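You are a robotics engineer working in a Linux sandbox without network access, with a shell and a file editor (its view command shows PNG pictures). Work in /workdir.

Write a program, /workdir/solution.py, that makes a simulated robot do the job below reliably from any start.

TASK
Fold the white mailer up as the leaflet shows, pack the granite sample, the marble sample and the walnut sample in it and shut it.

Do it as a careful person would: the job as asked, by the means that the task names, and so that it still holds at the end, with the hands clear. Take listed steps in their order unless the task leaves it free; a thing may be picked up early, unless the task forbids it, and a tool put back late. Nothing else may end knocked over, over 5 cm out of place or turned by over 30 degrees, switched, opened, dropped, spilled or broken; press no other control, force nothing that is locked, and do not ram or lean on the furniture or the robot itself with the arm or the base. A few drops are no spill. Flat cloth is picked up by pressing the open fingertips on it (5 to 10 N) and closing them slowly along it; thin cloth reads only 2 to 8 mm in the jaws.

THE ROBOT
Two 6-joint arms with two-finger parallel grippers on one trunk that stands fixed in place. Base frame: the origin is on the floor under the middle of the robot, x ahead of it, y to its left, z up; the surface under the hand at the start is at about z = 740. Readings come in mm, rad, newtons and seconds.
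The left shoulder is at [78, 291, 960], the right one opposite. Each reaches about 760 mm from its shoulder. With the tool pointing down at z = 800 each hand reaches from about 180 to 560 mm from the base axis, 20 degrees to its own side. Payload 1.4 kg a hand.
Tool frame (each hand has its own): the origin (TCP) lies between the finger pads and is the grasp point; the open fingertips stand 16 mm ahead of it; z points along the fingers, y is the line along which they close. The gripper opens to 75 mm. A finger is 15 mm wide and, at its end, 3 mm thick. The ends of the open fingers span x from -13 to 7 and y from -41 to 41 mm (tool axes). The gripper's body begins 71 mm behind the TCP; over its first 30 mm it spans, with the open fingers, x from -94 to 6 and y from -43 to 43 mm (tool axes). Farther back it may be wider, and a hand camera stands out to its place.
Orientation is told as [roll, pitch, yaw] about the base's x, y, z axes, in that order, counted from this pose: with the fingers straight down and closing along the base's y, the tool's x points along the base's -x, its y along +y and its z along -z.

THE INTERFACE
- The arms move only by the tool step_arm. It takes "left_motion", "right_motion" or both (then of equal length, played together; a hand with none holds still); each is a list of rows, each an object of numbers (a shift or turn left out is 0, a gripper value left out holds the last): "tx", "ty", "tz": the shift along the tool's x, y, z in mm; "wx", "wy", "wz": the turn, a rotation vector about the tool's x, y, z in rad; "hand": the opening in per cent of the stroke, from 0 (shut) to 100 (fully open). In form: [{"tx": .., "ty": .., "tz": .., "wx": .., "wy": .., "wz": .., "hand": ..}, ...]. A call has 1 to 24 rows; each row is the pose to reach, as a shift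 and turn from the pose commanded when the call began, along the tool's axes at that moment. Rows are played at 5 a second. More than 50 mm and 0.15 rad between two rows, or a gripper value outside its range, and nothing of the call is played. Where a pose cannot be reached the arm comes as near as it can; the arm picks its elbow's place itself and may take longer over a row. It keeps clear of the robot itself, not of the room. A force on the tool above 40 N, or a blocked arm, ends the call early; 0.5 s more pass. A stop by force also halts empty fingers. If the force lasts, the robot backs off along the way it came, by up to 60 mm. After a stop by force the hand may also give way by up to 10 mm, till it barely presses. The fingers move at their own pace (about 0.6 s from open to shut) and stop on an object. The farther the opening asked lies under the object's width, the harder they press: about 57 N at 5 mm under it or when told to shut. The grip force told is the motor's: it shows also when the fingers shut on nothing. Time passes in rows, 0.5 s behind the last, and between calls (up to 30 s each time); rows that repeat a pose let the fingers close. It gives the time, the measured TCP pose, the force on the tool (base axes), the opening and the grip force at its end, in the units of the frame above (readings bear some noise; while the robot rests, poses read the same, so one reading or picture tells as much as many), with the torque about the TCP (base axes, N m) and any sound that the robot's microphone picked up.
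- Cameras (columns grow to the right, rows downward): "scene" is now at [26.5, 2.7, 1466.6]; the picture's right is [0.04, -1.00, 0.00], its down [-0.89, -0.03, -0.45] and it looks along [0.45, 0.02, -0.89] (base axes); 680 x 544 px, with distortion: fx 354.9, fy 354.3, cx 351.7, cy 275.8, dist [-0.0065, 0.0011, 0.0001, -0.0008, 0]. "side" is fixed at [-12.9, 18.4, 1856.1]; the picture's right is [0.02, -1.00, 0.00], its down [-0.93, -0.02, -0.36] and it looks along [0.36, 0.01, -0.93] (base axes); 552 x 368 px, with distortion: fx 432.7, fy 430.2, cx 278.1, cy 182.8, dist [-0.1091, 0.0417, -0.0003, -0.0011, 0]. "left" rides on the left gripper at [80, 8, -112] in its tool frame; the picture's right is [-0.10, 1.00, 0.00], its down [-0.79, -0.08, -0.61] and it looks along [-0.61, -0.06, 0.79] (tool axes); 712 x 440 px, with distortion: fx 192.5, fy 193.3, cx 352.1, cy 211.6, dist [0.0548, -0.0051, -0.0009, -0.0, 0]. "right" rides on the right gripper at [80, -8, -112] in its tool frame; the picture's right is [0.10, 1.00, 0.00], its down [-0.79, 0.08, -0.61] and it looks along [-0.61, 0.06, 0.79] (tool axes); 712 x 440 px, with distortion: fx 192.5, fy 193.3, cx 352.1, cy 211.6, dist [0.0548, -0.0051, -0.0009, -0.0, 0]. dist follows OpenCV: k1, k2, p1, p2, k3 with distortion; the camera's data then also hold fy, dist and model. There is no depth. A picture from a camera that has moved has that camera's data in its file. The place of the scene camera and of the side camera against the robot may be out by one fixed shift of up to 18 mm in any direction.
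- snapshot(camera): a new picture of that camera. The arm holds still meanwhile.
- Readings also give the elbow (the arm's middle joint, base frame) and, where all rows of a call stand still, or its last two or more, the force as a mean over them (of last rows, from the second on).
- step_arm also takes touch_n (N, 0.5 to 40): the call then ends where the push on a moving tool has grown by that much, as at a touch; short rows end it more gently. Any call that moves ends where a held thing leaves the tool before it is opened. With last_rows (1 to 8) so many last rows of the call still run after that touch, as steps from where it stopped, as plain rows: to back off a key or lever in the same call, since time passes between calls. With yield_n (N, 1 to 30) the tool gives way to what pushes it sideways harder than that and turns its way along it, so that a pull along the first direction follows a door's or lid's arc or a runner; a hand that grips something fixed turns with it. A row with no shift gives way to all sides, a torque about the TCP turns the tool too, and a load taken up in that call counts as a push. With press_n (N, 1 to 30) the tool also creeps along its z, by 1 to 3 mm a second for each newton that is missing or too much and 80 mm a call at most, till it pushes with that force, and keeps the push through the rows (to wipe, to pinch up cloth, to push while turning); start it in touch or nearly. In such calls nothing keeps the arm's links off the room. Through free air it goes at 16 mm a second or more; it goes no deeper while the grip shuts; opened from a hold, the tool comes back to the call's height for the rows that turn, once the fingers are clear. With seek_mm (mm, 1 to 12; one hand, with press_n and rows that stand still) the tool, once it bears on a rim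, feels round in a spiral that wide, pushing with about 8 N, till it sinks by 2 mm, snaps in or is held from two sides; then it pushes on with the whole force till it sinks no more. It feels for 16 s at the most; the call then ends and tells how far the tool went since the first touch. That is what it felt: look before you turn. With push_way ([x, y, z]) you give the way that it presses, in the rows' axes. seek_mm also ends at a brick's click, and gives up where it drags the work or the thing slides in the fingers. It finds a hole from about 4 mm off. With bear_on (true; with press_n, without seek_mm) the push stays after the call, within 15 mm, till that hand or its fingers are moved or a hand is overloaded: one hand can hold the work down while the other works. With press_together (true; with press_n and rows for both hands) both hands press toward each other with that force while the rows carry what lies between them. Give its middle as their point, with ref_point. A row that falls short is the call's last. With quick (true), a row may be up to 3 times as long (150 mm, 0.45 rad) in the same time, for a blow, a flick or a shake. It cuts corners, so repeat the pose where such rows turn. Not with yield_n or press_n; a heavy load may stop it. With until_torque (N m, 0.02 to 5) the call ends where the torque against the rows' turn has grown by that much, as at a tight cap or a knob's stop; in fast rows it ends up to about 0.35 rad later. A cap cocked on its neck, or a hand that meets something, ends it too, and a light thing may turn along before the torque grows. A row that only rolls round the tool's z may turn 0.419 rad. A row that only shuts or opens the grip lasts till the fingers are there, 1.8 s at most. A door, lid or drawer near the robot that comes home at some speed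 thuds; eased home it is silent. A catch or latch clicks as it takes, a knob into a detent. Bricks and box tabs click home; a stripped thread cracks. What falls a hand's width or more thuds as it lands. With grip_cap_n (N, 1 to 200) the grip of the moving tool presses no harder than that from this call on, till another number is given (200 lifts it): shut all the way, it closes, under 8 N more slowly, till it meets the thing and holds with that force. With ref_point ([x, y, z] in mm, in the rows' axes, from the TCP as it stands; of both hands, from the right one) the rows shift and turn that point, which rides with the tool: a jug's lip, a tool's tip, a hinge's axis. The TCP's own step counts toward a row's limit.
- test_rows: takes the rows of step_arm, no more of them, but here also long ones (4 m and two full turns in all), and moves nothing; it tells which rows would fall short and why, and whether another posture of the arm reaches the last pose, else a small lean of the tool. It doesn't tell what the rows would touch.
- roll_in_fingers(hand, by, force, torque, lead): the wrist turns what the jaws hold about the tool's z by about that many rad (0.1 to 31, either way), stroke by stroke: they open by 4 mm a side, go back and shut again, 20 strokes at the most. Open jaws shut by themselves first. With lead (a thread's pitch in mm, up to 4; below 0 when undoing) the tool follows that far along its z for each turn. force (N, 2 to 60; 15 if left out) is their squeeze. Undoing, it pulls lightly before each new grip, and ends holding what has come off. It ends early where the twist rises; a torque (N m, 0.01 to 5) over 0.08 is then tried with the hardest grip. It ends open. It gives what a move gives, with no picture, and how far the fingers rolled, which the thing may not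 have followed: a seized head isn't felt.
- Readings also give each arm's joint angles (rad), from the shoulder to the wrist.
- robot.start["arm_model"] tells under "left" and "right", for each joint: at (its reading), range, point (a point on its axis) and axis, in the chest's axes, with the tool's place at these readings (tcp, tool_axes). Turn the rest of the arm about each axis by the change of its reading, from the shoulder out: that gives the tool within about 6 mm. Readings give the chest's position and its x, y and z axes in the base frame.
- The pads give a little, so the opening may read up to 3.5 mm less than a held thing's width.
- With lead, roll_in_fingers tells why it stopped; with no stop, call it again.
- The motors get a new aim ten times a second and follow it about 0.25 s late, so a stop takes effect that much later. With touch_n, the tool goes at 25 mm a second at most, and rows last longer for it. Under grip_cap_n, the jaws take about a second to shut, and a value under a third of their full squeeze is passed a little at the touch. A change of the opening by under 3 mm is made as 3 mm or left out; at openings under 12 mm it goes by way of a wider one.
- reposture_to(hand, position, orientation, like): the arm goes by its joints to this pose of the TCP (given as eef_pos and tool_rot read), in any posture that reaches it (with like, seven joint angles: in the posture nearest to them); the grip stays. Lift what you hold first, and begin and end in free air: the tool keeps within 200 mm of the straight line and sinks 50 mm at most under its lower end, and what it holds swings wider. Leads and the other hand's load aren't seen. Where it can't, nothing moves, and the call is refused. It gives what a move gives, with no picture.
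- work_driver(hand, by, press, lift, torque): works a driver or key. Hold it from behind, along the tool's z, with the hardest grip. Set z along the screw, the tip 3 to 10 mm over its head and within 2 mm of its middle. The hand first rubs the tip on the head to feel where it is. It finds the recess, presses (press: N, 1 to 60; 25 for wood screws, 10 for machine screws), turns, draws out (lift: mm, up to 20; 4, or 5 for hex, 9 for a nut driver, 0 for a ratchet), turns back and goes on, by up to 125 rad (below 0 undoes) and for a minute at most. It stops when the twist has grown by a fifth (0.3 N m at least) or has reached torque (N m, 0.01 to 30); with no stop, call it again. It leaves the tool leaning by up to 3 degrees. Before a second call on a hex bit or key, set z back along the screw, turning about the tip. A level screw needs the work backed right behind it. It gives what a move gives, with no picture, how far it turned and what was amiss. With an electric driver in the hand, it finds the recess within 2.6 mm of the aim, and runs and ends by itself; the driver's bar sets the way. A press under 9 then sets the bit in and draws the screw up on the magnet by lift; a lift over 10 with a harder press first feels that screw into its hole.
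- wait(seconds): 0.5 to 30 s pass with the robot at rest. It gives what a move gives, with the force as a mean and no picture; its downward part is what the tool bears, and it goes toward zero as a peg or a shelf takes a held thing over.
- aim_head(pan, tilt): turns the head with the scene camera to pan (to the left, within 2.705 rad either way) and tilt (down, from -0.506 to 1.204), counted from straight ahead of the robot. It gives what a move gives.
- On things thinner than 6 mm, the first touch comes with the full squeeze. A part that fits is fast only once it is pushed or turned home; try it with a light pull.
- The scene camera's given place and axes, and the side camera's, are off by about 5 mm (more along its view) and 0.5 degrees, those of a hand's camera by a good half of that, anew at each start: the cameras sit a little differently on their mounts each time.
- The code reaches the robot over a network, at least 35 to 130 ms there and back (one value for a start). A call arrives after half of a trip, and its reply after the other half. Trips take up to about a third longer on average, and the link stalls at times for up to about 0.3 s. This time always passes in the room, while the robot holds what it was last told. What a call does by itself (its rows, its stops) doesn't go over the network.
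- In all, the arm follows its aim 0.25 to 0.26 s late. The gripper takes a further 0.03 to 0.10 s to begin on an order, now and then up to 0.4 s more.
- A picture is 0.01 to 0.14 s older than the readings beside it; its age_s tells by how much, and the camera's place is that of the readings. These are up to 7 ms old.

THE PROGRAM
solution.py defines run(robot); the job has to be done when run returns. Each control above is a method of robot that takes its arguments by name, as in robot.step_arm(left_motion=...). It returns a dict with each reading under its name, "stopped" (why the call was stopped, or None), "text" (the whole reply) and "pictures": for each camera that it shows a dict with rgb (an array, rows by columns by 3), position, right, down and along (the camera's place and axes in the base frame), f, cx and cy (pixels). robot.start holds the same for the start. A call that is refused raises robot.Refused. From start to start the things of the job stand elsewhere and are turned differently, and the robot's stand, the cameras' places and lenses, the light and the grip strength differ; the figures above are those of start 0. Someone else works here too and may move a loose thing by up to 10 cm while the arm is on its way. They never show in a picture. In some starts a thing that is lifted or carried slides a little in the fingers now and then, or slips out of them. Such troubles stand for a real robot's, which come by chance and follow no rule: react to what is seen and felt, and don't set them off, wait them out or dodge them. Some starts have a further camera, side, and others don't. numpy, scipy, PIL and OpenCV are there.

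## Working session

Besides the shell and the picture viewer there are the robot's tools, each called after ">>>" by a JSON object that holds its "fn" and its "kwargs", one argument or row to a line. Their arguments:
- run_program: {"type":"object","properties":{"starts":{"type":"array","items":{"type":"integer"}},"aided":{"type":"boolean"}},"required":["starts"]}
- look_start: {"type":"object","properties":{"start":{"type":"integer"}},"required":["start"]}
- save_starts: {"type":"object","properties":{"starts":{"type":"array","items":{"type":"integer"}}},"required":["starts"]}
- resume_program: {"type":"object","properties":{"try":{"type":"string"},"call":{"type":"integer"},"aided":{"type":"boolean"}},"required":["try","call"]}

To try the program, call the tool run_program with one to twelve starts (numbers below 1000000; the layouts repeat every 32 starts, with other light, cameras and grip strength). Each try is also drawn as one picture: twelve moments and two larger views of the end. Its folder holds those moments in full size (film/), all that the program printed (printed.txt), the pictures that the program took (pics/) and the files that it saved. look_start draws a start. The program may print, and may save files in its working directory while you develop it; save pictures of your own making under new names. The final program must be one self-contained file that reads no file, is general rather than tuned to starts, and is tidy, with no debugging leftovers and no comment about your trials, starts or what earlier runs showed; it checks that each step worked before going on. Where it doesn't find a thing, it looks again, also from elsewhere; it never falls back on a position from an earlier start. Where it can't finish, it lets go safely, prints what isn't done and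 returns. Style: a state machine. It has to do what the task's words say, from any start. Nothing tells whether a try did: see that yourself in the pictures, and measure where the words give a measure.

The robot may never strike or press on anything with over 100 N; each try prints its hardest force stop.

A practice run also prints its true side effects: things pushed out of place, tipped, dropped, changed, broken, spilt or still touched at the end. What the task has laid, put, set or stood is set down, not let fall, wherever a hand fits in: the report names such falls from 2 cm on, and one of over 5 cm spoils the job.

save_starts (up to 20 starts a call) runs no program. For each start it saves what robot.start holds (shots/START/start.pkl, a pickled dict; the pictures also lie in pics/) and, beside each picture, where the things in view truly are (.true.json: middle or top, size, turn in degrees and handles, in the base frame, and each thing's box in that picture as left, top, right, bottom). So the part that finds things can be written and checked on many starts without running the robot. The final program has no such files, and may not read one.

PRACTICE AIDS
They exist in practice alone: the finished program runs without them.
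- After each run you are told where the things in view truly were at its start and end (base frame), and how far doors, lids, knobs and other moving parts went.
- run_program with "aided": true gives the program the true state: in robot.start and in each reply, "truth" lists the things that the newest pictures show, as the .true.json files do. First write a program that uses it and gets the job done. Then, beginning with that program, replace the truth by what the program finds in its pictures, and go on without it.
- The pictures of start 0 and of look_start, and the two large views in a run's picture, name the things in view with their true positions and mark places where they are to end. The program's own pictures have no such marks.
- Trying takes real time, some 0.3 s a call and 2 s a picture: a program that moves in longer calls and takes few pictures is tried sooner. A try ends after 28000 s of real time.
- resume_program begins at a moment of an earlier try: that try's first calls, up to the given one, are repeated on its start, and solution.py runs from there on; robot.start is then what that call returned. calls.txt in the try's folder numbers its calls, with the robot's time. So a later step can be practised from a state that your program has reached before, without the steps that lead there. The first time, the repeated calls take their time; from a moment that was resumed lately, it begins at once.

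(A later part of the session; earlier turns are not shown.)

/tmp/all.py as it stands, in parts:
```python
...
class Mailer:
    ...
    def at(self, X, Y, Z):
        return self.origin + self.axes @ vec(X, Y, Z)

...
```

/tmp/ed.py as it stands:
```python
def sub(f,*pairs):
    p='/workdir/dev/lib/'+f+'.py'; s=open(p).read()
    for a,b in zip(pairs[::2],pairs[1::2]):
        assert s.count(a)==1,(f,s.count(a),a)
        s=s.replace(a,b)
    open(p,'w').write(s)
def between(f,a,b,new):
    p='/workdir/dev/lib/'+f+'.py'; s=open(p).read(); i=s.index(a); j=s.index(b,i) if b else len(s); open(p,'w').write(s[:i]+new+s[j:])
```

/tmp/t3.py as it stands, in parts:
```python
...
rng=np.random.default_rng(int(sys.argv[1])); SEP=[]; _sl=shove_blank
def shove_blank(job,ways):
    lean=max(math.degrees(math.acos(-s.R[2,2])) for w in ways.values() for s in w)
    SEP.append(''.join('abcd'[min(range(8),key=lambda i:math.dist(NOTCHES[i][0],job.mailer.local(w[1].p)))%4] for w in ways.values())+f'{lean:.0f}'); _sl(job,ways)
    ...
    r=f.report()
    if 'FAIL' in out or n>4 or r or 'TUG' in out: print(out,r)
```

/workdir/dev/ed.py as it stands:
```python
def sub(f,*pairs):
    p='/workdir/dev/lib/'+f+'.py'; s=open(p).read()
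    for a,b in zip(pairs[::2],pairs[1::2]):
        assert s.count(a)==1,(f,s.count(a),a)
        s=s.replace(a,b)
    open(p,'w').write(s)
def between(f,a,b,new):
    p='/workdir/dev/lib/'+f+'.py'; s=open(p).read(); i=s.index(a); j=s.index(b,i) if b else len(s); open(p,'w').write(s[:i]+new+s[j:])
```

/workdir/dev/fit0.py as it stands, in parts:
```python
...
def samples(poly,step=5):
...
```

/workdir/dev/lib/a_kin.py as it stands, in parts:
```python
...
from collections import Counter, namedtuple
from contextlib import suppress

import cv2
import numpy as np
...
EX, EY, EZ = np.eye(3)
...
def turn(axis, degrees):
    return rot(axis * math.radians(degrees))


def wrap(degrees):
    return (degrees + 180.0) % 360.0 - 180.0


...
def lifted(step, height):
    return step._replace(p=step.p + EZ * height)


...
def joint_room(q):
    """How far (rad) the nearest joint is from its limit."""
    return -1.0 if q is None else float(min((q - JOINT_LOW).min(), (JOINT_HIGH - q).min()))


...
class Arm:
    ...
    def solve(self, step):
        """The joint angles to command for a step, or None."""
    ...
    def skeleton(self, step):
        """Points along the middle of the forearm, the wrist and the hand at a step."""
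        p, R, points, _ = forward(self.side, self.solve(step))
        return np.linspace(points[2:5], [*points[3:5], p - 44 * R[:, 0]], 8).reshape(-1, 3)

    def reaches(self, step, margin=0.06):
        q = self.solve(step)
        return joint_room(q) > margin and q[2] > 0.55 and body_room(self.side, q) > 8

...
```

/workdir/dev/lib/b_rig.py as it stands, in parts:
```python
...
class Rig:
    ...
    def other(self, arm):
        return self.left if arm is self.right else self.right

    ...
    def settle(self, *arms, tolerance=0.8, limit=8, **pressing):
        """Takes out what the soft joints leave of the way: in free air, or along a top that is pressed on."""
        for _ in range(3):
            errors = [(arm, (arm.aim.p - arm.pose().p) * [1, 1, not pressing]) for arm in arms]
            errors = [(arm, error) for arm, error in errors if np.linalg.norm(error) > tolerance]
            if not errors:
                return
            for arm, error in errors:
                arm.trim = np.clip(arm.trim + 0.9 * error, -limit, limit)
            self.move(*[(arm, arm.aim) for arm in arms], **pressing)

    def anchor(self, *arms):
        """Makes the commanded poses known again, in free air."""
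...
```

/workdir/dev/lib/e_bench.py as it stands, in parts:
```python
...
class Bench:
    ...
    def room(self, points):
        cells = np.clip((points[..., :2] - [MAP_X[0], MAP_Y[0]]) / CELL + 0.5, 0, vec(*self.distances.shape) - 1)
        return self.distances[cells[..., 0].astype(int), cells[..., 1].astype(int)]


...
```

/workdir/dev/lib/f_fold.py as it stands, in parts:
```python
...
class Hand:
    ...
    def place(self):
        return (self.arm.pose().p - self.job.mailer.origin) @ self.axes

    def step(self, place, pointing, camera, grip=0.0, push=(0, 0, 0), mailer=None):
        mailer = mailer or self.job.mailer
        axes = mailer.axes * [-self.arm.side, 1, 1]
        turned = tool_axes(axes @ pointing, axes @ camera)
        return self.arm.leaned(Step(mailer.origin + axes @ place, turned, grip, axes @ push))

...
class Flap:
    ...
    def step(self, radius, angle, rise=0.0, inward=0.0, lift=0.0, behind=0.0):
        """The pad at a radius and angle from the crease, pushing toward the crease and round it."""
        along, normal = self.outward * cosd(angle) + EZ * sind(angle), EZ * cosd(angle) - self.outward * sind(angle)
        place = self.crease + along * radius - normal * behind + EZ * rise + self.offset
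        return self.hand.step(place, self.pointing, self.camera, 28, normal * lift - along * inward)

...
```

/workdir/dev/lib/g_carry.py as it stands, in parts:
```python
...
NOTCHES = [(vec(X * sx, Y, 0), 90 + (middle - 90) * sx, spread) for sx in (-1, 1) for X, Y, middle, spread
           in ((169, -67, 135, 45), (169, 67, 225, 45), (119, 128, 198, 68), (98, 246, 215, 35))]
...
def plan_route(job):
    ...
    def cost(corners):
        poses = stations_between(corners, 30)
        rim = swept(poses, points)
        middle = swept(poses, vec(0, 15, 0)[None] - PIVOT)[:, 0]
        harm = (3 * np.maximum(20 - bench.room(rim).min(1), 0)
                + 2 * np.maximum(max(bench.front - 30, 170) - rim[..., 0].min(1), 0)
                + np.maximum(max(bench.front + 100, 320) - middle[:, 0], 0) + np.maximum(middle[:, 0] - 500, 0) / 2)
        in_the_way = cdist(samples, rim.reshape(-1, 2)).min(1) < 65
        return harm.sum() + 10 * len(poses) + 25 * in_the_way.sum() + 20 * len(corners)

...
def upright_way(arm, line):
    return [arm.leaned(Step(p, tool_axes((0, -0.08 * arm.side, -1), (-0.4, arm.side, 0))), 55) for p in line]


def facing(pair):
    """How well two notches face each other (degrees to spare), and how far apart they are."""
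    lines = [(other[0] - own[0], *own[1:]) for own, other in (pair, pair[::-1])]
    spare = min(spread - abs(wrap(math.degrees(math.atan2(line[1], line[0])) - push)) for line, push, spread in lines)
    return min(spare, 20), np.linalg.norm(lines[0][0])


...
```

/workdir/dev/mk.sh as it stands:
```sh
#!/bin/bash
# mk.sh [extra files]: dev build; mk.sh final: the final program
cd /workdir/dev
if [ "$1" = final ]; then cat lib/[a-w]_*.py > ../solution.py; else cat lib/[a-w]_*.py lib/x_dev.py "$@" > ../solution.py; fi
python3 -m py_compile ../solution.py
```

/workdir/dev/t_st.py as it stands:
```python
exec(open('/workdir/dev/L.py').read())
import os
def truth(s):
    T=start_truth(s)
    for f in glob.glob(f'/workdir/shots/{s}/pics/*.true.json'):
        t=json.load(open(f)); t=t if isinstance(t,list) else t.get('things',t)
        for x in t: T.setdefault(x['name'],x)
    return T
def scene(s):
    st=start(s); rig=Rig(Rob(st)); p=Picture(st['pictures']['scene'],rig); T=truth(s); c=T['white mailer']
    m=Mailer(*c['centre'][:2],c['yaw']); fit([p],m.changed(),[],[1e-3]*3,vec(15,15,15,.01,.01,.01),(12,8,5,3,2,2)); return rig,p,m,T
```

>>> {"fn": "run_program", "kwargs": {
  "starts": [51,38,33,47],
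  "aided": true
}}

```text
start 51: the program ran to its end; ended at 125 s after 84 calls; force stops 0; side effects: none; picture: runs/075_start51/film.png
truly, at the start (base frame, mm): white mailer middle [343.0, 57.0, 741.0], turned -143.0 degrees; granite sample middle [216.0, 379.0, 749.0], turned -100.0 degrees; white mailer inside top [346.0, 54.0, 743.0], turned -143.0 degrees; marble sample middle [444.0, 483.0, 749.0], turned 45.0 degrees; walnut sample middle [451.0, -370.0, 749.0], turned 14.0 degrees; white mailer right outer wall middle [231.0, -27.0, 741.0], turned to 0.0 degrees (shut 90.0, open 0.0); white mailer right back ear middle [293.0, -96.0, 741.0], turned to 0.0 degrees (shut 90.0, open 0.0); white mailer right wall top middle [204.0, -48.0, 741.0], turned to 0.0 degrees (shut 90.0, open 0.0); white mailer right inner wall middle [176.0, -68.0, 741.0], turned to 0.0 degrees (shut 90.0, open 0.0); white mailer back wall middle [399.0, -17.0, 741.0], turned to -0.0 degrees (shut 90.0, open 0.0); white mailer right front ear middle [182.0, 51.0, 741.0], turned to -0.0 degrees (shut 90.0, open 0.0); white mailer left front ear middle [394.0, 210.0, 741.0], turned to -0.0 degrees (shut 90.0, open 0.0); white mailer right lid wing middle [358.0, -163.0, 741.0], turned to 0.0 degrees (shut 90.0, open 0.0); white mailer front wall middle [288.0, 131.0, 741.0], turned to 0.0 degrees (shut 90.0, open 0.0); white mailer lid middle [454.0, -90.0, 741.0], turned to -0.0 degrees (shut 90.0, open 0.0); white mailer left outer wall middle [455.0, 141.0, 741.0], turned to 0.0 degrees (shut 90.0, open 0.0)
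truly, at the end (base frame, mm): white mailer middle [383.0, -10.0, 742.0], turned -90.0 degrees; granite sample middle [216.0, 379.0, 749.0], turned -100.0 degrees; white mailer inside top [387.0, -10.0, 743.0], turned -90.0 degrees; marble sample middle [444.0, 483.0, 749.0], turned 45.0 degrees; walnut sample middle [451.0, -370.0, 749.0], turned 14.0 degrees; white mailer left inner wall middle [384.0, 199.0, 742.0], turned to 0.5 degrees (shut 90.0, open 0.0); white mailer right inner wall middle [382.0, -219.0, 742.0], turned to 0.0 degrees (shut 90.0, open 0.0); white mailer left wall top middle [384.0, 165.0, 742.0], turned to 0.5 degrees (shut 90.0, open 0.0); white mailer right wall top middle [382.0, -185.0, 742.0], turned to 0.0 degrees (shut 90.0, open 0.0); white mailer left outer wall middle [384.0, 130.0, 742.0], turned to -0.1 degrees (shut 90.0, open 0.0); white mailer left front ear middle [292.0, 123.0, 742.0], turned to 0.3 degrees (shut 90.0, open 0.0); white mailer right outer wall middle [382.0, -150.0, 742.0], turned to -0.1 degrees (shut 90.0, open 0.0); white mailer right front ear middle [290.0, -142.0, 742.0], turned to 0.1 degrees (shut 90.0, open 0.0); white mailer left back ear middle [475.0, 122.0, 742.0], turned to -0.1 degrees (shut 90.0, open 0.0); white mailer right back ear middle [474.0, -143.0, 742.0], turned to 0.7 degrees (shut 90.0, open 0.0); white mailer front wall middle [290.0, -9.0, 742.0], turned to -0.1 degrees (shut 90.0, open 0.0)
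truly, parts that move: white mailer right outer wall turns from 90 (shut) to 0 (open) degrees: 0 at the start, -0.1 to 0 on the way, -0.1 at the end; white mailer right back ear turns from 90 (shut) to 0 (open) degrees: 0 at the start, 0 to 0.7 on the way, 0.7 at the end; white mailer right wall top turns from 90 (shut) to 0 (open) degrees: 0 at the start, 0 to 0 on the way, 0 at the end; white mailer right inner wall turns from 90 (shut) to 0 (open) degrees: 0 at the start, 0 to 0 on the way, 0 at the end; white mailer back wall turns from 90 (shut) to 0 (open) degrees: -0 at the start, -0 to 0.2 on the way, 0.2 at the end; white mailer right front ear turns from 90 (shut) to 0 (open) degrees: -0 at the start, -0 to 0.1 on the way, 0.1 at the end; white mailer left front ear turns from 90 (shut) to 0 (open) degrees: -0 at the start, -0 to 0.4 on the way, 0.3 at the end; white mailer right lid wing turns from 90 (shut) to 0 (open) degrees: 0 at the start, 0 to 2.9 on the way, 1 at the end
place mailer: the right hand can't reach [ 628. -108.  741.]
end refine calibration {}

start 38: the program ran to its end; ended at 147 s after 100 calls; force stops 0; side effects: none; picture: runs/075_start38/film.png
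truly, at the start (base frame, mm): white mailer middle [453.0, -138.0, 741.0], turned 2.0 degrees; granite sample middle [389.0, 235.0, 749.0], turned -35.0 degrees; white mailer inside top [452.0, -134.0, 743.0], turned 2.0 degrees; marble sample middle [637.0, 264.0, 749.0], turned 43.0 degrees; walnut sample middle [572.0, -373.0, 749.0], turned -27.0 degrees; white mailer left front ear middle [324.0, -235.0, 741.0], turned to -0.0 degrees (shut 90.0, open 0.0); white mailer left lid wing middle [324.0, 42.0, 741.0], turned to 0.0 degrees (shut 90.0, open 0.0); white mailer left outer wall middle [313.0, -144.0, 741.0], turned to -0.0 degrees (shut 90.0, open 0.0); white mailer front wall middle [457.0, -231.0, 741.0], turned to 0.0 degrees (shut 90.0, open 0.0); white mailer left wall top middle [278.0, -145.0, 741.0], turned to -0.0 degrees (shut 90.0, open 0.0); white mailer tuck flap middle [441.0, 134.0, 741.0], turned to -0.0 degrees (shut 90.0, open 0.0); white mailer left inner wall middle [244.0, -147.0, 741.0], turned to -0.0 degrees (shut 90.0, open 0.0); white mailer lid middle [445.0, 46.0, 741.0], turned to -0.0 degrees (shut 90.0, open 0.0); white mailer left back ear middle [316.0, -52.0, 741.0], turned to 0.0 degrees (shut 90.0, open 0.0); white mailer back wall middle [449.0, -45.0, 741.0], turned to -0.0 degrees (shut 90.0, open 0.0); white mailer right front ear middle [589.0, -224.0, 741.0], turned to -0.0 degrees (shut 90.0, open 0.0)
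truly, at the end (base frame, mm): white mailer middle [415.0, -10.0, 742.0], turned -90.0 degrees; granite sample middle [392.0, 342.0, 749.0], turned -24.0 degrees; white mailer inside top [419.0, -10.0, 743.0], turned -90.0 degrees; marble sample middle [637.0, 264.0, 749.0], turned 43.0 degrees; walnut sample middle [572.0, -373.0, 749.0], turned -27.0 degrees; white mailer left inner wall middle [416.0, 199.0, 742.0], turned to 0.0 degrees (shut 90.0, open 0.0); white mailer right inner wall middle [415.0, -220.0, 742.0], turned to 0.1 degrees (shut 90.0, open 0.0); white mailer left wall top middle [416.0, 164.0, 742.0], turned to 0.0 degrees (shut 90.0, open 0.0); white mailer right wall top middle [415.0, -185.0, 742.0], turned to -0.0 degrees (shut 90.0, open 0.0); white mailer left front ear middle [324.0, 122.0, 742.0], turned to 0.0 degrees (shut 90.0, open 0.0); white mailer left outer wall middle [416.0, 130.0, 742.0], turned to -0.0 degrees (shut 90.0, open 0.0); white mailer right front ear middle [323.0, -142.0, 742.0], turned to 0.0 degrees (shut 90.0, open 0.0); white mailer right outer wall middle [415.0, -150.0, 742.0], turned to 0.0 degrees (shut 90.0, open 0.0); white mailer left back ear middle [508.0, 122.0, 742.0], turned to 0.0 degrees (shut 90.0, open 0.0); white mailer right back ear middle [507.0, -143.0, 742.0], turned to 0.0 degrees (shut 90.0, open 0.0); white mailer front wall middle [323.0, -10.0, 741.0], turned to 0.0 degrees (shut 90.0, open 0.0)
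truly, parts that move: white mailer left front ear turns from 90 (shut) to 0 (open) degrees: -0 at the start, -0 to -0 on the way, 0 at the end; white mailer left lid wing turns from 90 (shut) to 0 (open) degrees: 0 at the start, 0 to 0 on the way, 0 at the end; white mailer left outer wall turns from 90 (shut) to 0 (open) degrees: -0 at the start, -0 to -0 on the way, -0 at the end; white mailer front wall turns from 90 (shut) to 0 (open) degrees: 0 at the start, 0 to 0 on the way, 0 at the end; white mailer left wall top turns from 90 (shut) to 0 (open) degrees: -0 at the start, -0 to -0 on the way, 0 at the end; white mailer tuck flap turns from 90 (shut) to 0 (open) degrees: -0 at the start, -0 to -0 on the way, 0 at the end; white mailer left inner wall turns from 90 (shut) to 0 (open) degrees: -0 at the start, -0 to -0 on the way, 0 at the end; white mailer lid turns from 90 (shut) to 0 (open) degrees: -0 at the start, -0 to -0 on the way, -0 at the end
end refine calibration {}

start 33: the program ran to its end; ended at 259 s after 156 calls; force stops 0; side effects: none; picture: runs/075_start33/film.png
truly, at the start (base frame, mm): white mailer middle [558.0, -57.0, 741.0], turned 111.0 degrees; granite sample middle [399.0, 372.0, 749.0], turned -17.0 degrees; white mailer inside top [554.0, -58.0, 743.0], turned 111.0 degrees; marble sample middle [542.0, 326.0, 749.0], turned 64.0 degrees; walnut sample middle [539.0, -361.0, 749.0], turned -106.0 degrees; white mailer tuck flap middle [303.0, -153.0, 741.0], turned to -0.0 degrees (shut 90.0, open 0.0); white mailer right inner wall middle [484.0, 139.0, 741.0], turned to 0.0 degrees (shut 90.0, open 0.0); white mailer lid middle [385.0, -122.0, 741.0], turned to 0.0 degrees (shut 90.0,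 open 0.0); white mailer right wall top middle [496.0, 107.0, 741.0], turned to 0.0 degrees (shut 90.0, open 0.0); white mailer right back ear middle [425.0, 34.0, 741.0], turned to 0.0 degrees (shut 90.0, open 0.0); white mailer right lid wing middle [342.0, -10.0, 741.0], turned to 0.0 degrees (shut 90.0, open 0.0); white mailer right outer wall middle [508.0, 74.0, 741.0], turned to 0.0 degrees (shut 90.0, open 0.0); white mailer left lid wing middle [427.0, -235.0, 741.0], turned to 0.0 degrees (shut 90.0, open 0.0); white mailer back wall middle [470.0, -90.0, 741.0], turned to -0.0 degrees (shut 90.0, open 0.0); white mailer right front ear middle [597.0, 99.0, 741.0], turned to -0.0 degrees (shut 90.0, open 0.0); white mailer left back ear middle [519.0, -213.0, 741.0], turned to 0.0 degrees (shut 90.0, open 0.0)
truly, at the end (base frame, mm): white mailer middle [470.0, -11.0, 742.0], turned -91.0 degrees; granite sample middle [399.0, 372.0, 749.0], turned -17.0 degrees; white mailer inside top [474.0, -11.0, 743.0], turned -91.0 degrees; marble sample middle [542.0, 326.0, 749.0], turned 64.0 degrees; walnut sample middle [487.0, -387.0, 749.0], turned -110.0 degrees; white mailer right inner wall middle [467.0, -220.0, 742.0], turned to 0.1 degrees (shut 90.0, open 0.0); white mailer left inner wall middle [472.0, 198.0, 742.0], turned to 0.0 degrees (shut 90.0, open 0.0); white mailer right wall top middle [468.0, -186.0, 742.0], turned to 0.0 degrees (shut 90.0, open 0.0); white mailer left wall top middle [472.0, 164.0, 742.0], turned to -0.0 degrees (shut 90.0, open 0.0); white mailer left front ear middle [380.0, 123.0, 742.0], turned to 0.0 degrees (shut 90.0, open 0.0); white mailer right front ear middle [377.0, -142.0, 742.0], turned to 0.0 degrees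 (shut 90.0, open 0.0); white mailer right outer wall middle [468.0, -151.0, 742.0], turned to 0.2 degrees (shut 90.0, open 0.0); white mailer left outer wall middle [472.0, 129.0, 742.0], turned to 0.0 degrees (shut 90.0, open 0.0); white mailer right back ear middle [560.0, -144.0, 742.0], turned to 0.0 degrees (shut 90.0, open 0.0); white mailer left back ear middle [563.0, 121.0, 742.0], turned to 0.0 degrees (shut 90.0, open 0.0); white mailer front wall middle [377.0, -10.0, 742.0], turned to 0.0 degrees (shut 90.0, open 0.0)
truly, parts that move: white mailer tuck flap turns from 90 (shut) to 0 (open) degrees: -0 at the start, -0 to -0 on the way, 0 at the end; white mailer right inner wall turns from 90 (shut) to 0 (open) degrees: 0 at the start, 0 to 0.1 on the way, 0.1 at the end; white mailer lid turns from 90 (shut) to 0 (open) degrees: 0 at the start, 0 to 0 on the way, -0 at the end; white mailer right wall top turns from 90 (shut) to 0 (open) degrees: 0 at the start, -0.1 to 0 on the way, 0 at the end; white mailer right back ear turns from 90 (shut) to 0 (open) degrees: 0 at the start, 0 to 0 on the way, 0 at the end; white mailer right lid wing turns from 90 (shut) to 0 (open) degrees: 0 at the start, 0 to 0 on the way, 0 at the end; white mailer right outer wall turns from 90 (shut) to 0 (open) degrees: 0 at the start, 0 to 0.4 on the way, 0.2 at the end; white mailer left lid wing turns from 90 (shut) to 0 (open) degrees: 0 at the start, 0 to 0.1 on the way, -0 at the end
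end refine calibration {'bring mailer': 5}

start 47: the program ran to its end; ended at 227 s after 134 calls; force stops 0; side effects: none; picture: runs/075_start47/film.png
truly, at the start (base frame, mm): white mailer middle [492.0, -156.0, 741.0], turned 136.0 degrees; granite sample middle [399.0, 293.0, 749.0], turned 178.0 degrees; white mailer inside top [489.0, -159.0, 743.0], turned 136.0 degrees; marble sample middle [516.0, 413.0, 749.0], turned -39.0 degrees; walnut sample middle [624.0, -472.0, 749.0], turned -161.0 degrees; white mailer right back ear middle [333.0, -131.0, 741.0], turned to 0.0 degrees (shut 90.0, open 0.0); white mailer back wall middle [428.0, -224.0, 741.0], turned to -0.0 degrees (shut 90.0, open 0.0); white mailer right lid wing middle [277.0, -207.0, 741.0], turned to 0.0 degrees (shut 90.0, open 0.0); white mailer right outer wall middle [391.0, -59.0, 741.0], turned to 0.0 degrees (shut 90.0, open 0.0); white mailer lid middle [364.0, -290.0, 741.0], turned to -0.0 degrees (shut 90.0, open 0.0); white mailer right wall top middle [365.0, -35.0, 741.0], turned to 0.0 degrees (shut 90.0, open 0.0); white mailer right inner wall middle [341.0, -12.0, 741.0], turned to 0.0 degrees (shut 90.0, open 0.0); white mailer tuck flap middle [304.0, -353.0, 741.0], turned to -0.0 degrees (shut 90.0, open 0.0); white mailer right front ear middle [460.0, 2.0, 741.0], turned to -0.0 degrees (shut 90.0, open 0.0); white mailer front wall middle [556.0, -89.0, 741.0], turned to 0.0 degrees (shut 90.0, open 0.0); white mailer left back ear middle [524.0, -314.0, 741.0], turned to 0.0 degrees (shut 90.0, open 0.0)
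truly, at the end (base frame, mm): white mailer middle [419.0, -57.0, 742.0], turned -90.0 degrees; granite sample middle [399.0, 293.0, 749.0], turned 178.0 degrees; white mailer inside top [423.0, -57.0, 743.0], turned -90.0 degrees; marble sample middle [516.0, 413.0, 749.0], turned -39.0 degrees; walnut sample middle [624.0, -472.0, 749.0], turned -161.0 degrees; white mailer left inner wall middle [420.0, 152.0, 742.0], turned to 0.0 degrees (shut 90.0, open 0.0); white mailer right inner wall middle [418.0, -266.0, 742.0], turned to 0.0 degrees (shut 90.0, open 0.0); white mailer left wall top middle [419.0, 118.0, 742.0], turned to 0.1 degrees (shut 90.0, open 0.0); white mailer right wall top middle [418.0, -232.0, 742.0], turned to 0.2 degrees (shut 90.0, open 0.0); white mailer right front ear middle [327.0, -189.0, 742.0], turned to 0.0 degrees (shut 90.0, open 0.0); white mailer left front ear middle [328.0, 76.0, 742.0], turned to 0.0 degrees (shut 90.0, open 0.0); white mailer right outer wall middle [419.0, -197.0, 742.0], turned to 0.0 degrees (shut 90.0, open 0.0); white mailer left outer wall middle [419.0, 83.0, 742.0], turned to -0.0 degrees (shut 90.0, open 0.0); white mailer right back ear middle [510.0, -189.0, 742.0], turned to 0.0 degrees (shut 90.0, open 0.0); white mailer left back ear middle [511.0, 75.0, 742.0], turned to 0.0 degrees (shut 90.0, open 0.0); white mailer front wall middle [326.0, -56.0, 742.0], turned to 0.0 degrees (shut 90.0, open 0.0)
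truly, parts that move: white mailer right back ear turns from 90 (shut) to 0 (open) degrees: 0 at the start, 0 to 0 on the way, 0 at the end; white mailer back wall turns from 90 (shut) to 0 (open) degrees: -0 at the start, -0 to -0 on the way, -0 at the end; white mailer right lid wing turns from 90 (shut) to 0 (open) degrees: 0 at the start, 0 to 0 on the way, 0 at the end; white mailer right outer wall turns from 90 (shut) to 0 (open) degrees: 0 at the start, 0 to 0 on the way, 0 at the end; white mailer lid turns from 90 (shut) to 0 (open) degrees: -0 at the start, -0 to -0 on the way, -0 at the end; white mailer right wall top turns from 90 (shut) to 0 (open) degrees: 0 at the start, 0 to 0.2 on the way, 0.2 at the end; white mailer right inner wall turns from 90 (shut) to 0 (open) degrees: 0 at the start, 0 to 0 on the way, 0 at the end; white mailer tuck flap turns from 90 (shut) to 0 (open) degrees: -0 at the start, -0 to -0 on the way, 0 at the end
end refine calibration {'bring mailer': 3}
```

```bash
cd /workdir/dev; for s in 51 38 33 47; do echo == $s; sed -n '/>>> bring/,$p' ../runs/075_start$s/log.txt | cut -c1-150 | grep -v track; done
```

```text
== 51
[44] >>> bring mailer  t=56 real=65
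[63]    = [374.8  -8.9 -92.1]/[383. -13. -92.] 
[63] >>> place mailer  t=92 real=115
[71]    TROUBLE <run_path>.Trouble: the right hand can't reach [ 628. -108.  741.] ['shove_blank 1684', 'settle 373', 'move 296']
[84]    = [374.9  -5.1 -90.6]/[383. -10. -90.] 
[84] END STOP
[84] STOPPED at refine calibration t=124 real=146
== 38
[61] >>> bring mailer  t=73 real=83
[83]    = [431.9   0.3 -87.6]/[426.  -2. -88.] 
[83] >>> place mailer  t=121 real=160
[100]    = [421.6  -8.  -90. ]/[415. -10. -90.] 
[100] END STOP
[100] STOPPED at refine calibration t=147 real=184
== 33
[62] >>> bring mailer  t=82 real=91
[78]    = [518.9  -6.2 176.9]/[512.  -8. 177.] 
[78] >>> bring mailer 1 t=116 real=137
[95]    = [520.3  -8.8 180. ]/[ 513.  -11. -180.] 
[95] >>> bring mailer 2 t=144 real=164
[111]    = [520.2 -12.8 183.3]/[ 513.  -15. -177.] 
[111] >>> bring mailer 3 t=172 real=190
[124]    = [528.9  49.8 182.1]/[ 522.   47. -178.] 
[124] >>> bring mailer 4 t=198 real=215
[140]    = [525.1  44.  185.1]/[ 518.   42. -175.] 
[140] >>> bring mailer 5 t=225 real=239
[156]    = [476.2  -9.  269.4]/[470. -11. -91.] 
[156] END STOP
[156] STOPPED at refine calibration t=259 real=278
== 47
[44] >>> bring mailer  t=59 real=69
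[62]    = [ 462.9 -128.6  183.4]/[ 467. -128. -177.] 
[62] >>> bring mailer 1 t=94 real=114
[80]    = [ 467.7 -120.3  190.7]/[ 472. -119. -169.] 
[80] >>> bring mailer 2 t=124 real=144
[96]    = [ 468.7 -115.2  194.4]/[ 473. -113. -166.] 
[96] >>> bring mailer 3 t=154 real=170
[117]    = [425.6 -64.  267. ]/[431. -63. -93.] 
[117] >>> place mailer  t=198 real=225
[134]    = [413.2 -58.2 269.9]/[419. -57. -90.] 
[134] END STOP
[134] STOPPED at refine calibration t=226 real=247
```

```bash
cd /workdir/dev; cat > /tmp/e3.py <<'E'
exec(open('ed.py').read())
between('g_carry','def facing(pair)','def shove_blank','''def facing(notch, other):
    """By how many degrees the way to another notch lies inside the ways in which a notch can be pushed."""
    X, Y, _ = other[0] - notch[0]
    return notch[2] - abs(wrap(math.degrees(math.atan2(Y, X)) - notch[1]))


def shoving_ways(job, route):
    """For each arm, the steps of a fingertip that comes into a notch, rides in it and leaves it; or None."""
    def way(arm, notch, places):
        seat, outside = notch[0], notch[0] - 14 * turn(EZ, notch[1]) @ EX
        return upright_way(arm, [places[0].at(*outside), *(place.at(*seat) for place in places),
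                                 places[-1].at(*outside)])

    def usable(arm, step):
        return (step.p[0] > job.bench.front + 20 and job.bench.room(step.p) > 10
                and arm.reaches(step) and arm.reaches(lifted(step, 55))
                and all(math.dist(step.p, sample.p) > 62 for sample in job.samples.values()))

    def options(arm):
        keys = [route[round(k)] for k in np.linspace(0, len(route) - 1, 5)]
        for notch in NOTCHES:
            steps = way(arm, notch, keys)
            if all(usable(arm, step) for step in steps):
                yield notch, [arm.skeleton(step) for step in steps], max(step.R[2, 2] for step in steps)

    best = -np.inf, None
    for (left, left_arm, left_lean), (right, right_arm, right_lean) in product(*map(options, job.rig.arms)):
        spare = min(facing(left, right), facing(right, left), 20)
        merit = spare + math.dist(left[0], right[0]) / 20 - 100 * max(left_lean, right_lean)
        if spare > -5 and merit > best[0] and min(cdist(*arms).min() for arms in zip(left_arm, right_arm)) > 165:
            best = merit, (left, right)
    return best[1] and {arm: way(arm, notch, route) for arm, notch in zip(job.rig.arms, best[1])}


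''')
sub('a_kin','from contextlib import suppress\n','from contextlib import suppress\nfrom itertools import product\n')
sub('g_carry','max(bench.front - 30, 170)','max(bench.front - 38, 170)')
sub('b_rig','''                arm.trim = np.clip(arm.trim + 0.9 * error, -limit, limit)
''','''                trim = np.clip(arm.trim + 0.9 * error, -limit, limit)
                if joint_room(arm.solve(arm.aim._replace(p=arm.aim.p + trim))) > 0.01:
                    arm.trim = trim
''')
E
python3 /tmp/e3.py; sed -i "s/ or n>4 or r / or n>3 or r /" /tmp/t3.py;  (python3 /tmp/t3.py 2 150 > /tmp/o1.txt 2>&1 &  python3 /tmp/t3.py 1 150 > /tmp/o2.txt 2>&1; wait); cat /tmp/o1.txt /tmp/o2.txt | cut -c1-200; python3 t_plan.py 1 6 13 15 19 20
```

```text
300 [624 -64  96] >[537  -3 163]cd10 >[511  11 189]ad25 >[460 -10 270]ab35 links=20
1 y0=-10  room=158 >[516   8 173]ad >[458 -10 270]ad  lead[382 -10 270] 3s
6 y0=-10 g[390 350]  room=20 >[412 -10 -90]ca  lead[382 -10 -90] 1s
13 y0=-10 w[ 500 -370]  room=21 >[382 -10 -90]da  2s
15 y0=-10 g[400 350]  room=112 >[461 -89 195]ad >[408 -10 270]ad  lead[382 -10 270] 4s
19 y0=-10  room=84 >[382 -10 -90]ab  1s
20 y0=-10  room=164 >[458 -10 -90]ba  lead[382 -10 -90] 1s
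```

```bash
cd /workdir/dev; ./mk.sh; sed -n '/>>> tuck/,$p' ../runs/073_start47/log.txt | cut -c1-210 | grep -v MARGIN; sed -n '/^def ear_pose/,$p' lib/f_fold.py
```

```text
[862] >>> tuck flap  t=1253 real=1271
[893]    = [379.9 -32.3 269. ]/[387. -32. -91.] front=92/90 back=90/89 lid=-6/-1 tuck=62/0 rw=-11/-11 rt=90/86 
[893] >>> left wing  t=1299 real=1326
[924]    = [379.8 -32.7 268.8]/[387. -32. -91.] front=92/90 back=90/90 lid=-9/-6 tuck=63/0 lw=99/97 rw=-12/-11 rt=90/86 
[924] >>> right wing  t=1350 real=1380
[955]    = [379.4 -32.3 268.8]/[387. -32. -91.] front=92/90 back=90/89 lid=-10/-9 tuck=64/0 lw=99/97 rw=101/96 rt=90/86 
[955] >>> shut lid  t=1400 real=1439
[974]    ! step_arm ['stopped in row 18 (right hand): the held thing left the tool; the commanded pose is now the measured one']
[995]    track 3 share 0.73 moved 2.8 [379.8 -29.9 268.4]
[995]    = [379.8 -29.9 268.4]/[385. -32. -92.] front=92/90 back=92/91 lid=50/36 tuck=86/61 lw=91/94 lt=90/94 li=90/86 rw=91/95 rt=90/86 
[995] >>> shut lid 1 t=1469 real=1519
[1001]    track 2 share 0.82 moved 4.7 [380.8 -34.2 268.2]
[1005]    track 2 share 0.83 moved 4.0 [379.2 -31.  268.5]
[1023]    track 3 share 0.85 moved 3.5 [380.2 -27.8 268.4]
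[1023]    = [380.2 -27.8 268.4]/[386. -32. -92.] front=91/89 back=92/91 lid=90/91 tuck=86/88 lw=91/94 lt=90/94 li=90/86 rw=91/95 rt=90/86 
[1023] FINISHED t=1519 real=1574
def ear_pose(yaw, roll=0.0):
    return vec(-cosd(yaw), sind(yaw), -1.1), vec(-sind(yaw + roll), -cosd(yaw + roll), 0)


def start_front_ear(hand):
    """Swings a front ear part way, straddled and pushed low down, so that its wall stays where it is."""
    def straddle(angle, grip, gap=0.0, force=0.0, Z=14):
        along, normal = vec(cosd(angle), sind(angle), 0), vec(-sind(angle), cosd(angle), 0)
        roll = min(angle, angle / 2)
        turned = tool_axes(-0.35 * along + (0.16 + (angle - roll) / 150) * normal - EZ, (cosd(roll), sind(roll), 0))
        closing = turned[:, 1] * np.sign(turned[:, 1] @ normal)
        place = vec(105, -61.5, Z) + along * 46 - normal * (1.5 + gap + 6 * sind(angle - roll)) + closing * grip / 2
        return hand.step(place, turned[:, 2], turned[:, 0], grip, normal * force)

    hand.swing(straddle(-22, 64, 31, Z=85))
    hand.move(straddle(-22, 64, 31), 15)
    hand.move([straddle(-18, 40, 10), straddle(-8, 30, 0, 1.5)]
              + [straddle(angle, 30, 0, 2.5) for angle in (10, 25, 40, 55)], 8)
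    hand.rig.wait(3)
    hand.move([straddle(40, 30, 6), straddle(28, 36, 16), straddle(28, 36, 16, Z=80)], 14)


def fold_ear(hand, wall, peak):
    way = -1 if wall == "front" else 1

    def behind(angle, gap=0.0, force=0.0, reach=44, rise=0):
        up, inward = vec(0, way * cosd(88), sind(88)), vec(0, -way * sind(88), cosd(88))
        along, normal = EX * cosd(angle) + inward * sind(angle), inward * cosd(angle) - EX * sind(angle)
        yaws, roll = ([-15, 5, 28], 0) if wall == "front" else ([-5, 8, 38], 25)
        pose = ear_pose(np.interp(angle, [0, 60, 150], yaws), np.interp(angle, [90, 150], [0, roll]))
        gap += 1.5 + np.abs(normal @ tool_axes(*pose)) @ [6, 2, 0]
        place = vec(105, way * 61.5, 1.5 + rise) + up * 15 + along * reach - normal * gap
        return hand.step(place, *pose, 0, normal * force)

    if wall == "front":
        if hand.job.fold(hand.end + "front ear") < 20:
            start_front_ear(hand)
        hand.swing(behind(0, 18, reach=80, rise=50))
        hand.move([behind(0, 18, reach=72), behind(0, 16, reach=46)], 15)
        hand.move([behind(angle, 0, 2) for angle in (15, 30, 45, 60)], 8)
    else:
        hand.swing(hand.step((165, 122, 85), *ear_pose(-10)))
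        hand.move(hand.step((126, 122, 16), *ear_pose(-10)), 15)
        hand.move([hand.step(place, *ear_pose(-10)) for place in ((136, 104, 16), (146, 84, 16))]
                  + [behind(angle, 0, 2.5 * min(1, (angle + 20) / 30)) for angle in (0, 15, 30, 45, 60)], 8)
    hand.move([behind(angle, 0, 2) for angle in (75, 90, 105, 120, 132, 143, peak)], 8)
    hand.rig.wait(6)
    hand.move([behind(angle) for angle in (140, 125, 105, 88)] + [behind(75, 10), behind(70, 45, rise=40)], 14)
    hand.job.expect({f"{hand.end}{wall} ear": 90, wall: 82})


def fold_ears(worker, again):
    job, holder = worker.job, worker.other
    holder.hold((30, -12, 3), 22)
    for wall in ("front", "back"):
        if job.fold(f"{worker.end}{wall} ear") < EAR_WANTED:
            fold_ear(worker, wall, 155 + 4 * min(again, 2))
    worker.swing(worker.aside())
    holder.leave()


def square_walls(job, again):
    """Pushes the front and back walls upright, where folding the ears has left them leaning out."""
    worker, holder, extra = job.right, job.left, 2 * min(again, 2)
    holder.hold((30, -12, 3), 22)
    pose = (-0.7, 0.2, -1), (1, -0.7, 0)
    worker.swing(worker.step((95, -105, 100), *pose))
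    worker.move([worker.step((85, -105, 42), *pose), worker.step((85, -64 + extra, 42), *pose, 0, (0, 2.5, 0))], 10)
    job.rig.wait(2)
    worker.move([worker.step(place, *pose) for place in ((85, -100, 42), (190, -100, 110))], 15)
    pose = (-1, 0.15, -0.62), FORWARD
    worker.swing(worker.step((220, 40, 150), *pose))
    worker.move([worker.step((X, 150, 150), *pose) for X in (200, 80)], 25)
    worker.move(worker.step((80, 62 - 2 * extra, 150), *pose), 12)
    job.rig.wait(2)
    worker.move([worker.step((X, 120, 150), *pose) for X in (80, 200)], 15)
    job.expect({"front": 91, "back": 90})
    worker.swing(worker.aside())
    holder.leave()


def side_folds(end, *angles):
    return dict(zip((end + "outer", end + "top", end + "inner"), angles))


def locked_folds(end):
    return side_folds(end, 90, 90, 90) | {end + "front ear": 90, end + "back ear": 90}


def side_done(job, end):
    """Both tabs were heard to click home; or the wall has been pressed home three times and is seen to stay."""
    standing = all(job.fold(name) > 70 for name in locked_folds(end))
    return job.clicks[end + "side"] > 1 or job.tries[end + "side"] > 2 and standing


def side_curled(job, end):
    """The side wall has been rolled over, and has sprung back."""
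    return job.fold(end + "top") + job.fold(end + "inner") > 60 and not side_done(job, end)


def side_step(hand, X, Z, pitch, grip=0.0, push=(0, 0, 0)):
    """The upper fingertip at a place by the side wall, with the fingers pointing in and down by the pitch."""
    place = vec(X, -12, Z) - vec(-sind(pitch), 0, cosd(pitch)) * grip / 2
    return hand.step(place, (-cosd(pitch), 0.5 * sind(pitch) ** 2, -sind(pitch)), FORWARD, grip, push)


def rolling(hand, angle, pitch, grip, force):
    """The upper fingertip on the side wall's inner half, which has come over by that angle."""
    top = min(angle - 10, 88)
    return side_step(hand, 108.3 - 6.7 * sind(top) - 47 * sind(angle) + 3 * cosd(angle),
                     64.5 + 6.7 * cosd(top) + 47 * cosd(angle) + 3 * sind(angle), pitch, grip,
                     -force * vec(cosd(angle), 0, sind(angle)))


def raise_flat_side(worker):
    """Lifts a side wall's strip by its far end and sweeps it up and over the ears."""
    job = worker.job

    def raising(angle, pitch=35, grip=0):
        return side_step(worker, 108.3 + 108 * cosd(angle) + 2 * sind(angle), 1.5 + 108 * sind(angle) - 2 * cosd(angle),
                         pitch, grip, 1.5 * vec(-sind(angle), 0, cosd(angle)))

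    for force in (5, 6.5):
        if job.fold(worker.end + "top") < 9:
            Flap(worker, (108.3, -10), (1, 0), FORWARD).scoop(133, force, 1.2, 38, 15)
            job.look([doubt(worker.end + "top", 0, 45)], [worker.arm])
    if job.fold(worker.end + "top") < 7:
        raise Trouble("the side wall slipped off the finger")
    worker.swing(side_step(worker, 265, 60, 35))
    worker.move([side_step(worker, X, 6, 35) for X in (255, 226)], 10)
    worker.move([raising(10), raising(20), raising(35), raising(50, 38, 20), raising(65, 48, 50), raising(80, 60, 75),
                 raising(95, 72, 75), raising(108, 84, 75)], 9)
    worker.move([rolling(worker, 55, 88, 75, 3)] + [rolling(worker, angle, 90, 75, 3) for angle in (70, 85, 100)]
                + [rolling(worker, 115, 90, 72, 2.5)], 6)


def raise_curled_side(worker):
    """Stands up a side wall that has sprung back with the lower finger, then brings the upper one down on it."""
    def under(angle, radius=54, force=4.0, pitch=None, grip=75, rise=0):
        pitch = pitch or np.interp(angle, [25, 50], [26, 35])
        X, Z = 108.3 + radius * cosd(angle) + 3 * sind(angle), max(radius * sind(angle) - 3 * cosd(angle), 3) + rise
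        return side_step(worker, X - grip * sind(pitch), Z + grip * cosd(pitch), pitch, grip,
                         force * vec(-sind(angle), 0, cosd(angle)))

    start = np.clip(worker.job.fold(worker.end + "outer") - 12, 0, 60)
    worker.swing(under(0, 105, 0, rise=60))
    worker.move([under(0, 100, 0, rise=4), under(start, 75, 0)], 12)
    worker.settle()
    worker.move([under(start, 56, 0)] + [under(angle) for angle in range(15, 91, 15) if angle > start], 5)
    worker.move([under(90, pitch=55, grip=69), under(90, 52, 3, 70, 62), rolling(worker, 100, 80, 58, 0),
                 rolling(worker, 115, 90, 56, 2)], 5)


def lock_side(worker):
    """Pinches the double wall, draws its inner half down till the tabs click into the floor, and presses them home."""
    def upright(X, Z, grip, outward=0.0, down=0.0):
        return worker.step((X, -12, Z), (0, 0.5, -1), FORWARD, grip, (outward, 0, -down))

    worker.move([upright(109.8 - grip / 2, Z, grip) for Z, grip in ((22, 34), (12, 36), (10, 36))], 4)
    worker.settle()
    worker.move([upright(109.8 - grip / 2, Z, grip) for Z, grip in ((10.5, 28), (11, 20), (12, 14))], 4)
    for force in (4, 6, 3, 5):
        worker.move([upright(105.3, 13, 5)] * 4, 4, grip_cap_n=30)
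        if worker.rig.clicks > 1:
            break
        worker.other.press(10)
        worker.move([upright(105.3, 13, 5, force)] * 2 + [upright(107, 13, 13, force), upright(108, 12, 16, force),
                                                          upright(108, 8, 16, force, force)], 2, grip_cap_n=6)
        worker.move([upright(105.3, 8, 16), upright(105.3, 13, 16)], 3)
    worker.move([upright(105.3, Z, grip) for Z, grip in ((12, 14), (12, 24), (30, 36), (90, 36))]
                + [upright(105, Z, 0) for Z in (90, 77)], 10, grip_cap_n=200)
    worker.settle()
    worker.move([upright(104.5, Z, 0, 0, force) for Z, force in ((68, 3), (67, 22), (67, 22), (68, 0), (100, 0))], 4)


def roll_side(worker, again):
    """Stands a side wall up, rolls its inner half over the ears and locks it."""
    job, holder, end = worker.job, worker.other, worker.end
    job.finished.discard("square walls")
    holder.hold((50, -15, 3), 22)
    if side_curled(job, end):
        raise_curled_side(worker)
    else:
        raise_flat_side(worker)
    worker.move([rolling(worker, 125, 90, 56, 2), rolling(worker, 140, 90, 42, 1), rolling(worker, 155, 90, 31, 0)], 5)
    holder.hover()
    lock_side(worker)
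    job.expect(locked_folds(end) | {"front": 90, "back": 90})
    worker.swing(worker.aside())
    holder.leave()


def flatten_wing(job, again):
    """Bends the right wing back, out of the right side wall's way."""
    worker, holder = job.right, job.left

    def before(angle, force=0.0, gap=0, reach=38, Z=104):
        along, normal = vec(cosd(angle), -sind(angle), 0), vec(sind(angle), cosd(angle), 0)
        yaw = np.interp(angle, [-45, 40], [35, 60])
        return worker.step(vec(97, 61.5, Z) + along * reach - normal * (4 + gap), (-cosd(yaw), sind(yaw), -0.75),
                           (cosd(yaw), -sind(yaw), 0), 0, normal * force)

    holder.hold((12, -15, 3), 25)
    worker.swing(before(45, 0, 25, 80, 130))
    worker.move(before(45, 0, 12), 15)
    worker.move([before(30, 1), before(10, 3), before(-10, 4), before(-30, 4), before(-50 - 8 * min(again, 1), 4)], 7)
    job.rig.wait(5)
    worker.move([before(-25), before(0), before(15, 0, 15), before(15, 0, 25, 90, 120)], 14)
    job.expect({"right wing": -3})
    worker.swing(worker.aside())
    holder.leave()


# ---------------------------------------------------------------- folding the lid

def middle_of_load(hand):
    """A place on the packed sample that lies nearest to the middle of the box."""
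    places = [place * [-hand.arm.side, 1, 1] for place in hand.job.packed.values()]
    return min(places, key=lambda place: abs(place[0] - 10)) + (4, -20, 18)


def fold_tuck_flap(job, again):
    """Pinches the tuck flap from the side and rolls it over; the lid gives way backward meanwhile."""
    worker, holder, rest = job.right, job.left, job.fold("tuck")

    def astride(fold, lid, grip=0, away=0):
        along = vec(0, -sind(lid + fold), cosd(lid + fold))
        place = vec(68, 61.5 - 120 * sind(lid), 64.5 + 120 * cosd(lid)) + along * 22 + vec(1, -0.15, -0.1) * away
        return worker.step(place, -EX * cosd(28) - along * sind(28), -along, grip)

    holder.hold(middle_of_load(holder), 25)
    rest, lid = max(rest, 0), np.clip(job.fold("back") + job.fold("lid") - 90, -10, 5)
    worker.swing(astride(rest, lid, 50, 100))
    worker.move(astride(rest, lid, 50), 15)
    worker.move([astride(rest, lid)] * 3, 25, grip_cap_n=200)
    worker.move([astride(fold, -0.27 * fold) for fold in (15, 30, 45, 60, 75, 90, 100, 112 + 5 * min(again, 1))
                 if fold > rest], 8)
    job.rig.wait(5)
    worker.move([astride(90, -20), astride(68, -8)], 12)
    worker.move([astride(64, -4), astride(64, -4, 30), astride(64, -4, 30), astride(64, -4, 30, 100)], 14)
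    job.expect({"tuck": 62, "lid": -5})
    worker.swing(worker.aside())
    holder.leave()


def fold_wing(worker, again):
    job, holder = worker.job, worker.other

    def behind(angle, force=0.0, gap=0, reach=36):
        along, normal = vec(cosd(angle), -sind(angle), 0), vec(-sind(angle), -cosd(angle), 0)
        yaw = np.interp(angle, [0, 90, 168], [0, 15, 48])
        pointing, camera = vec(-cosd(yaw), sind(yaw), -math.tan(math.pi / 6)), vec(-sind(yaw), -cosd(yaw), 0)
        place = vec(97, 61.5, 104) + along * reach - normal * (1.5 + gap + 6 * abs(camera @ normal))
        return worker.step(place, pointing, camera, 0, normal * force)

    holder.hold(middle_of_load(holder), 25)
    worker.swing(behind(0, 0, 34, 110))
    worker.move([behind(0, 0, 26), behind(0, 0, 10)], 15)
    worker.move([behind(0, 2), behind(15, 4.5), behind(30, 5), behind(45, 4)], 6)
    worker.move([behind(angle, 3.5) for angle in (60, 75, 90, 105, 120, 135, 150, 160, 172 + 5 * min(again, 2))], 8)
    job.rig.wait(7)
    worker.move([behind(angle) for angle in (150, 130, 110, 95)] + [behind(90, 0, 60)], 14)
    job.expect({worker.end + "wing": 94, "lid": -9})
    worker.swing(worker.aside())
    holder.leave()


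def shut_lid(job, again):
    """Tips the lid forward, takes lid and tuck flap between the fingers and steers the flap behind the front wall."""
    worker, holder = job.right, job.left

    def behind(lid, force=0.0, gap=0, X=40):
        along, normal = vec(0, -sind(lid), cosd(lid)), vec(0, cosd(lid), sind(lid))
        place = vec(X, 61.5, 64.5) + along * 104 + normal * (8 + gap)
        return worker.step(place, (-1, 0.15, -0.62), FORWARD, 0, -normal * force)

    def astride(lid, tuck, reach=28, away=0, slack=0, effort=1):
        lean, flap = np.interp(lid, [35, 70], [12, 38]), lid + tuck
        crease, along = vec(-10, 61.5 - 120 * sind(lid), 64.5 + 120 * cosd(lid)), vec(0, -sind(flap), cosd(flap))
        flap_normal, lid_normal, closing = (vec(0, cosd(angle), sind(angle)) for angle in (flap, lid, lean))
        pointing = unit(vec(-0.4, sind(lean), -cosd(lean)))
        grip = (reach * sind(tuck) + 1.5 - 1.5 * cosd(tuck)) / cosd(lid - lean)
        place = crease + along * reach + 1.5 * flap_normal + closing * grip / 2 - pointing * away
        push = -effort * (flap_normal * np.clip((tuck - 66) / 7, 0, 6) + 2 * lid_normal)
        return worker.step(place, pointing, OUTWARD, grip + slack, push)

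    def on_top(lid, force):
        place = vec(-10, 61.5 - 100 * sind(lid), 67 + 100 * cosd(lid)) - 30 * vec(0, cosd(30), sind(30))
        return worker.step(place, (-0.4, sind(30), -cosd(30)), OUTWARD, 60, -force * EZ)

    holder.pin((105, -15, 66), (-0.65, 0.1, -1), FORWARD, 22)
    if job.fold("lid") < 25:
        start = min(job.fold("back") + job.fold("lid") - 94, -12)
        worker.swing(behind(start, 0, 15, 200))
        worker.move(behind(start, 0, 15), 25)
        worker.move([behind(0, 1), behind(15, 3), behind(30, 3), behind(45, 2.5), behind(65, 2.5)], 10)
        job.rig.wait(4)
        worker.move([behind(50), behind(30), behind(25, 0, 20)], 14)
        job.expect({"lid": 36})
        worker.move(astride(36, 70, 28, 50, 24, 0), 25)
    else:
        worker.swing([worker.step((150, -60, 200), (-0.4, 0.2, -1), OUTWARD), astride(36, 70, 28, 50, 24, 0)])
    job.confirm(worker.arm)
    lid, tuck = np.clip(job.fold("lid"), 36, 56), np.clip(job.fold("tuck"), 70, 85)
    worker.move([astride(lid, tuck, 28, away, 24, 0) for away in (40, 0)]
                + [astride(max(lid, angle), bend, 28, 0, slack) for angle, bend, slack
                   in ((38, 85, 14), (42, 100, 6), (48, 110, 0), (54, 114, 0), (60, 114, 0), (66, 112, 0))]
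                + [astride(73, 106, 24)], 6)
    worker.move([on_top(76, 2), on_top(82, 4), on_top(90, 8), on_top(90, 16), on_top(90, 16)], 5)
    job.rig.wait(5)
    worker.move([on_top(90, 0), on_top(40, 0), astride(36, 70, 28, 50, 24, 0)], 8)
    job.expect({"lid": 90, "tuck": 88, "left wing": 91, "right wing": 91})
    worker.swing(worker.aside())
    holder.unpin((20, 0, 50))
    holder.swing(holder.aside())
```

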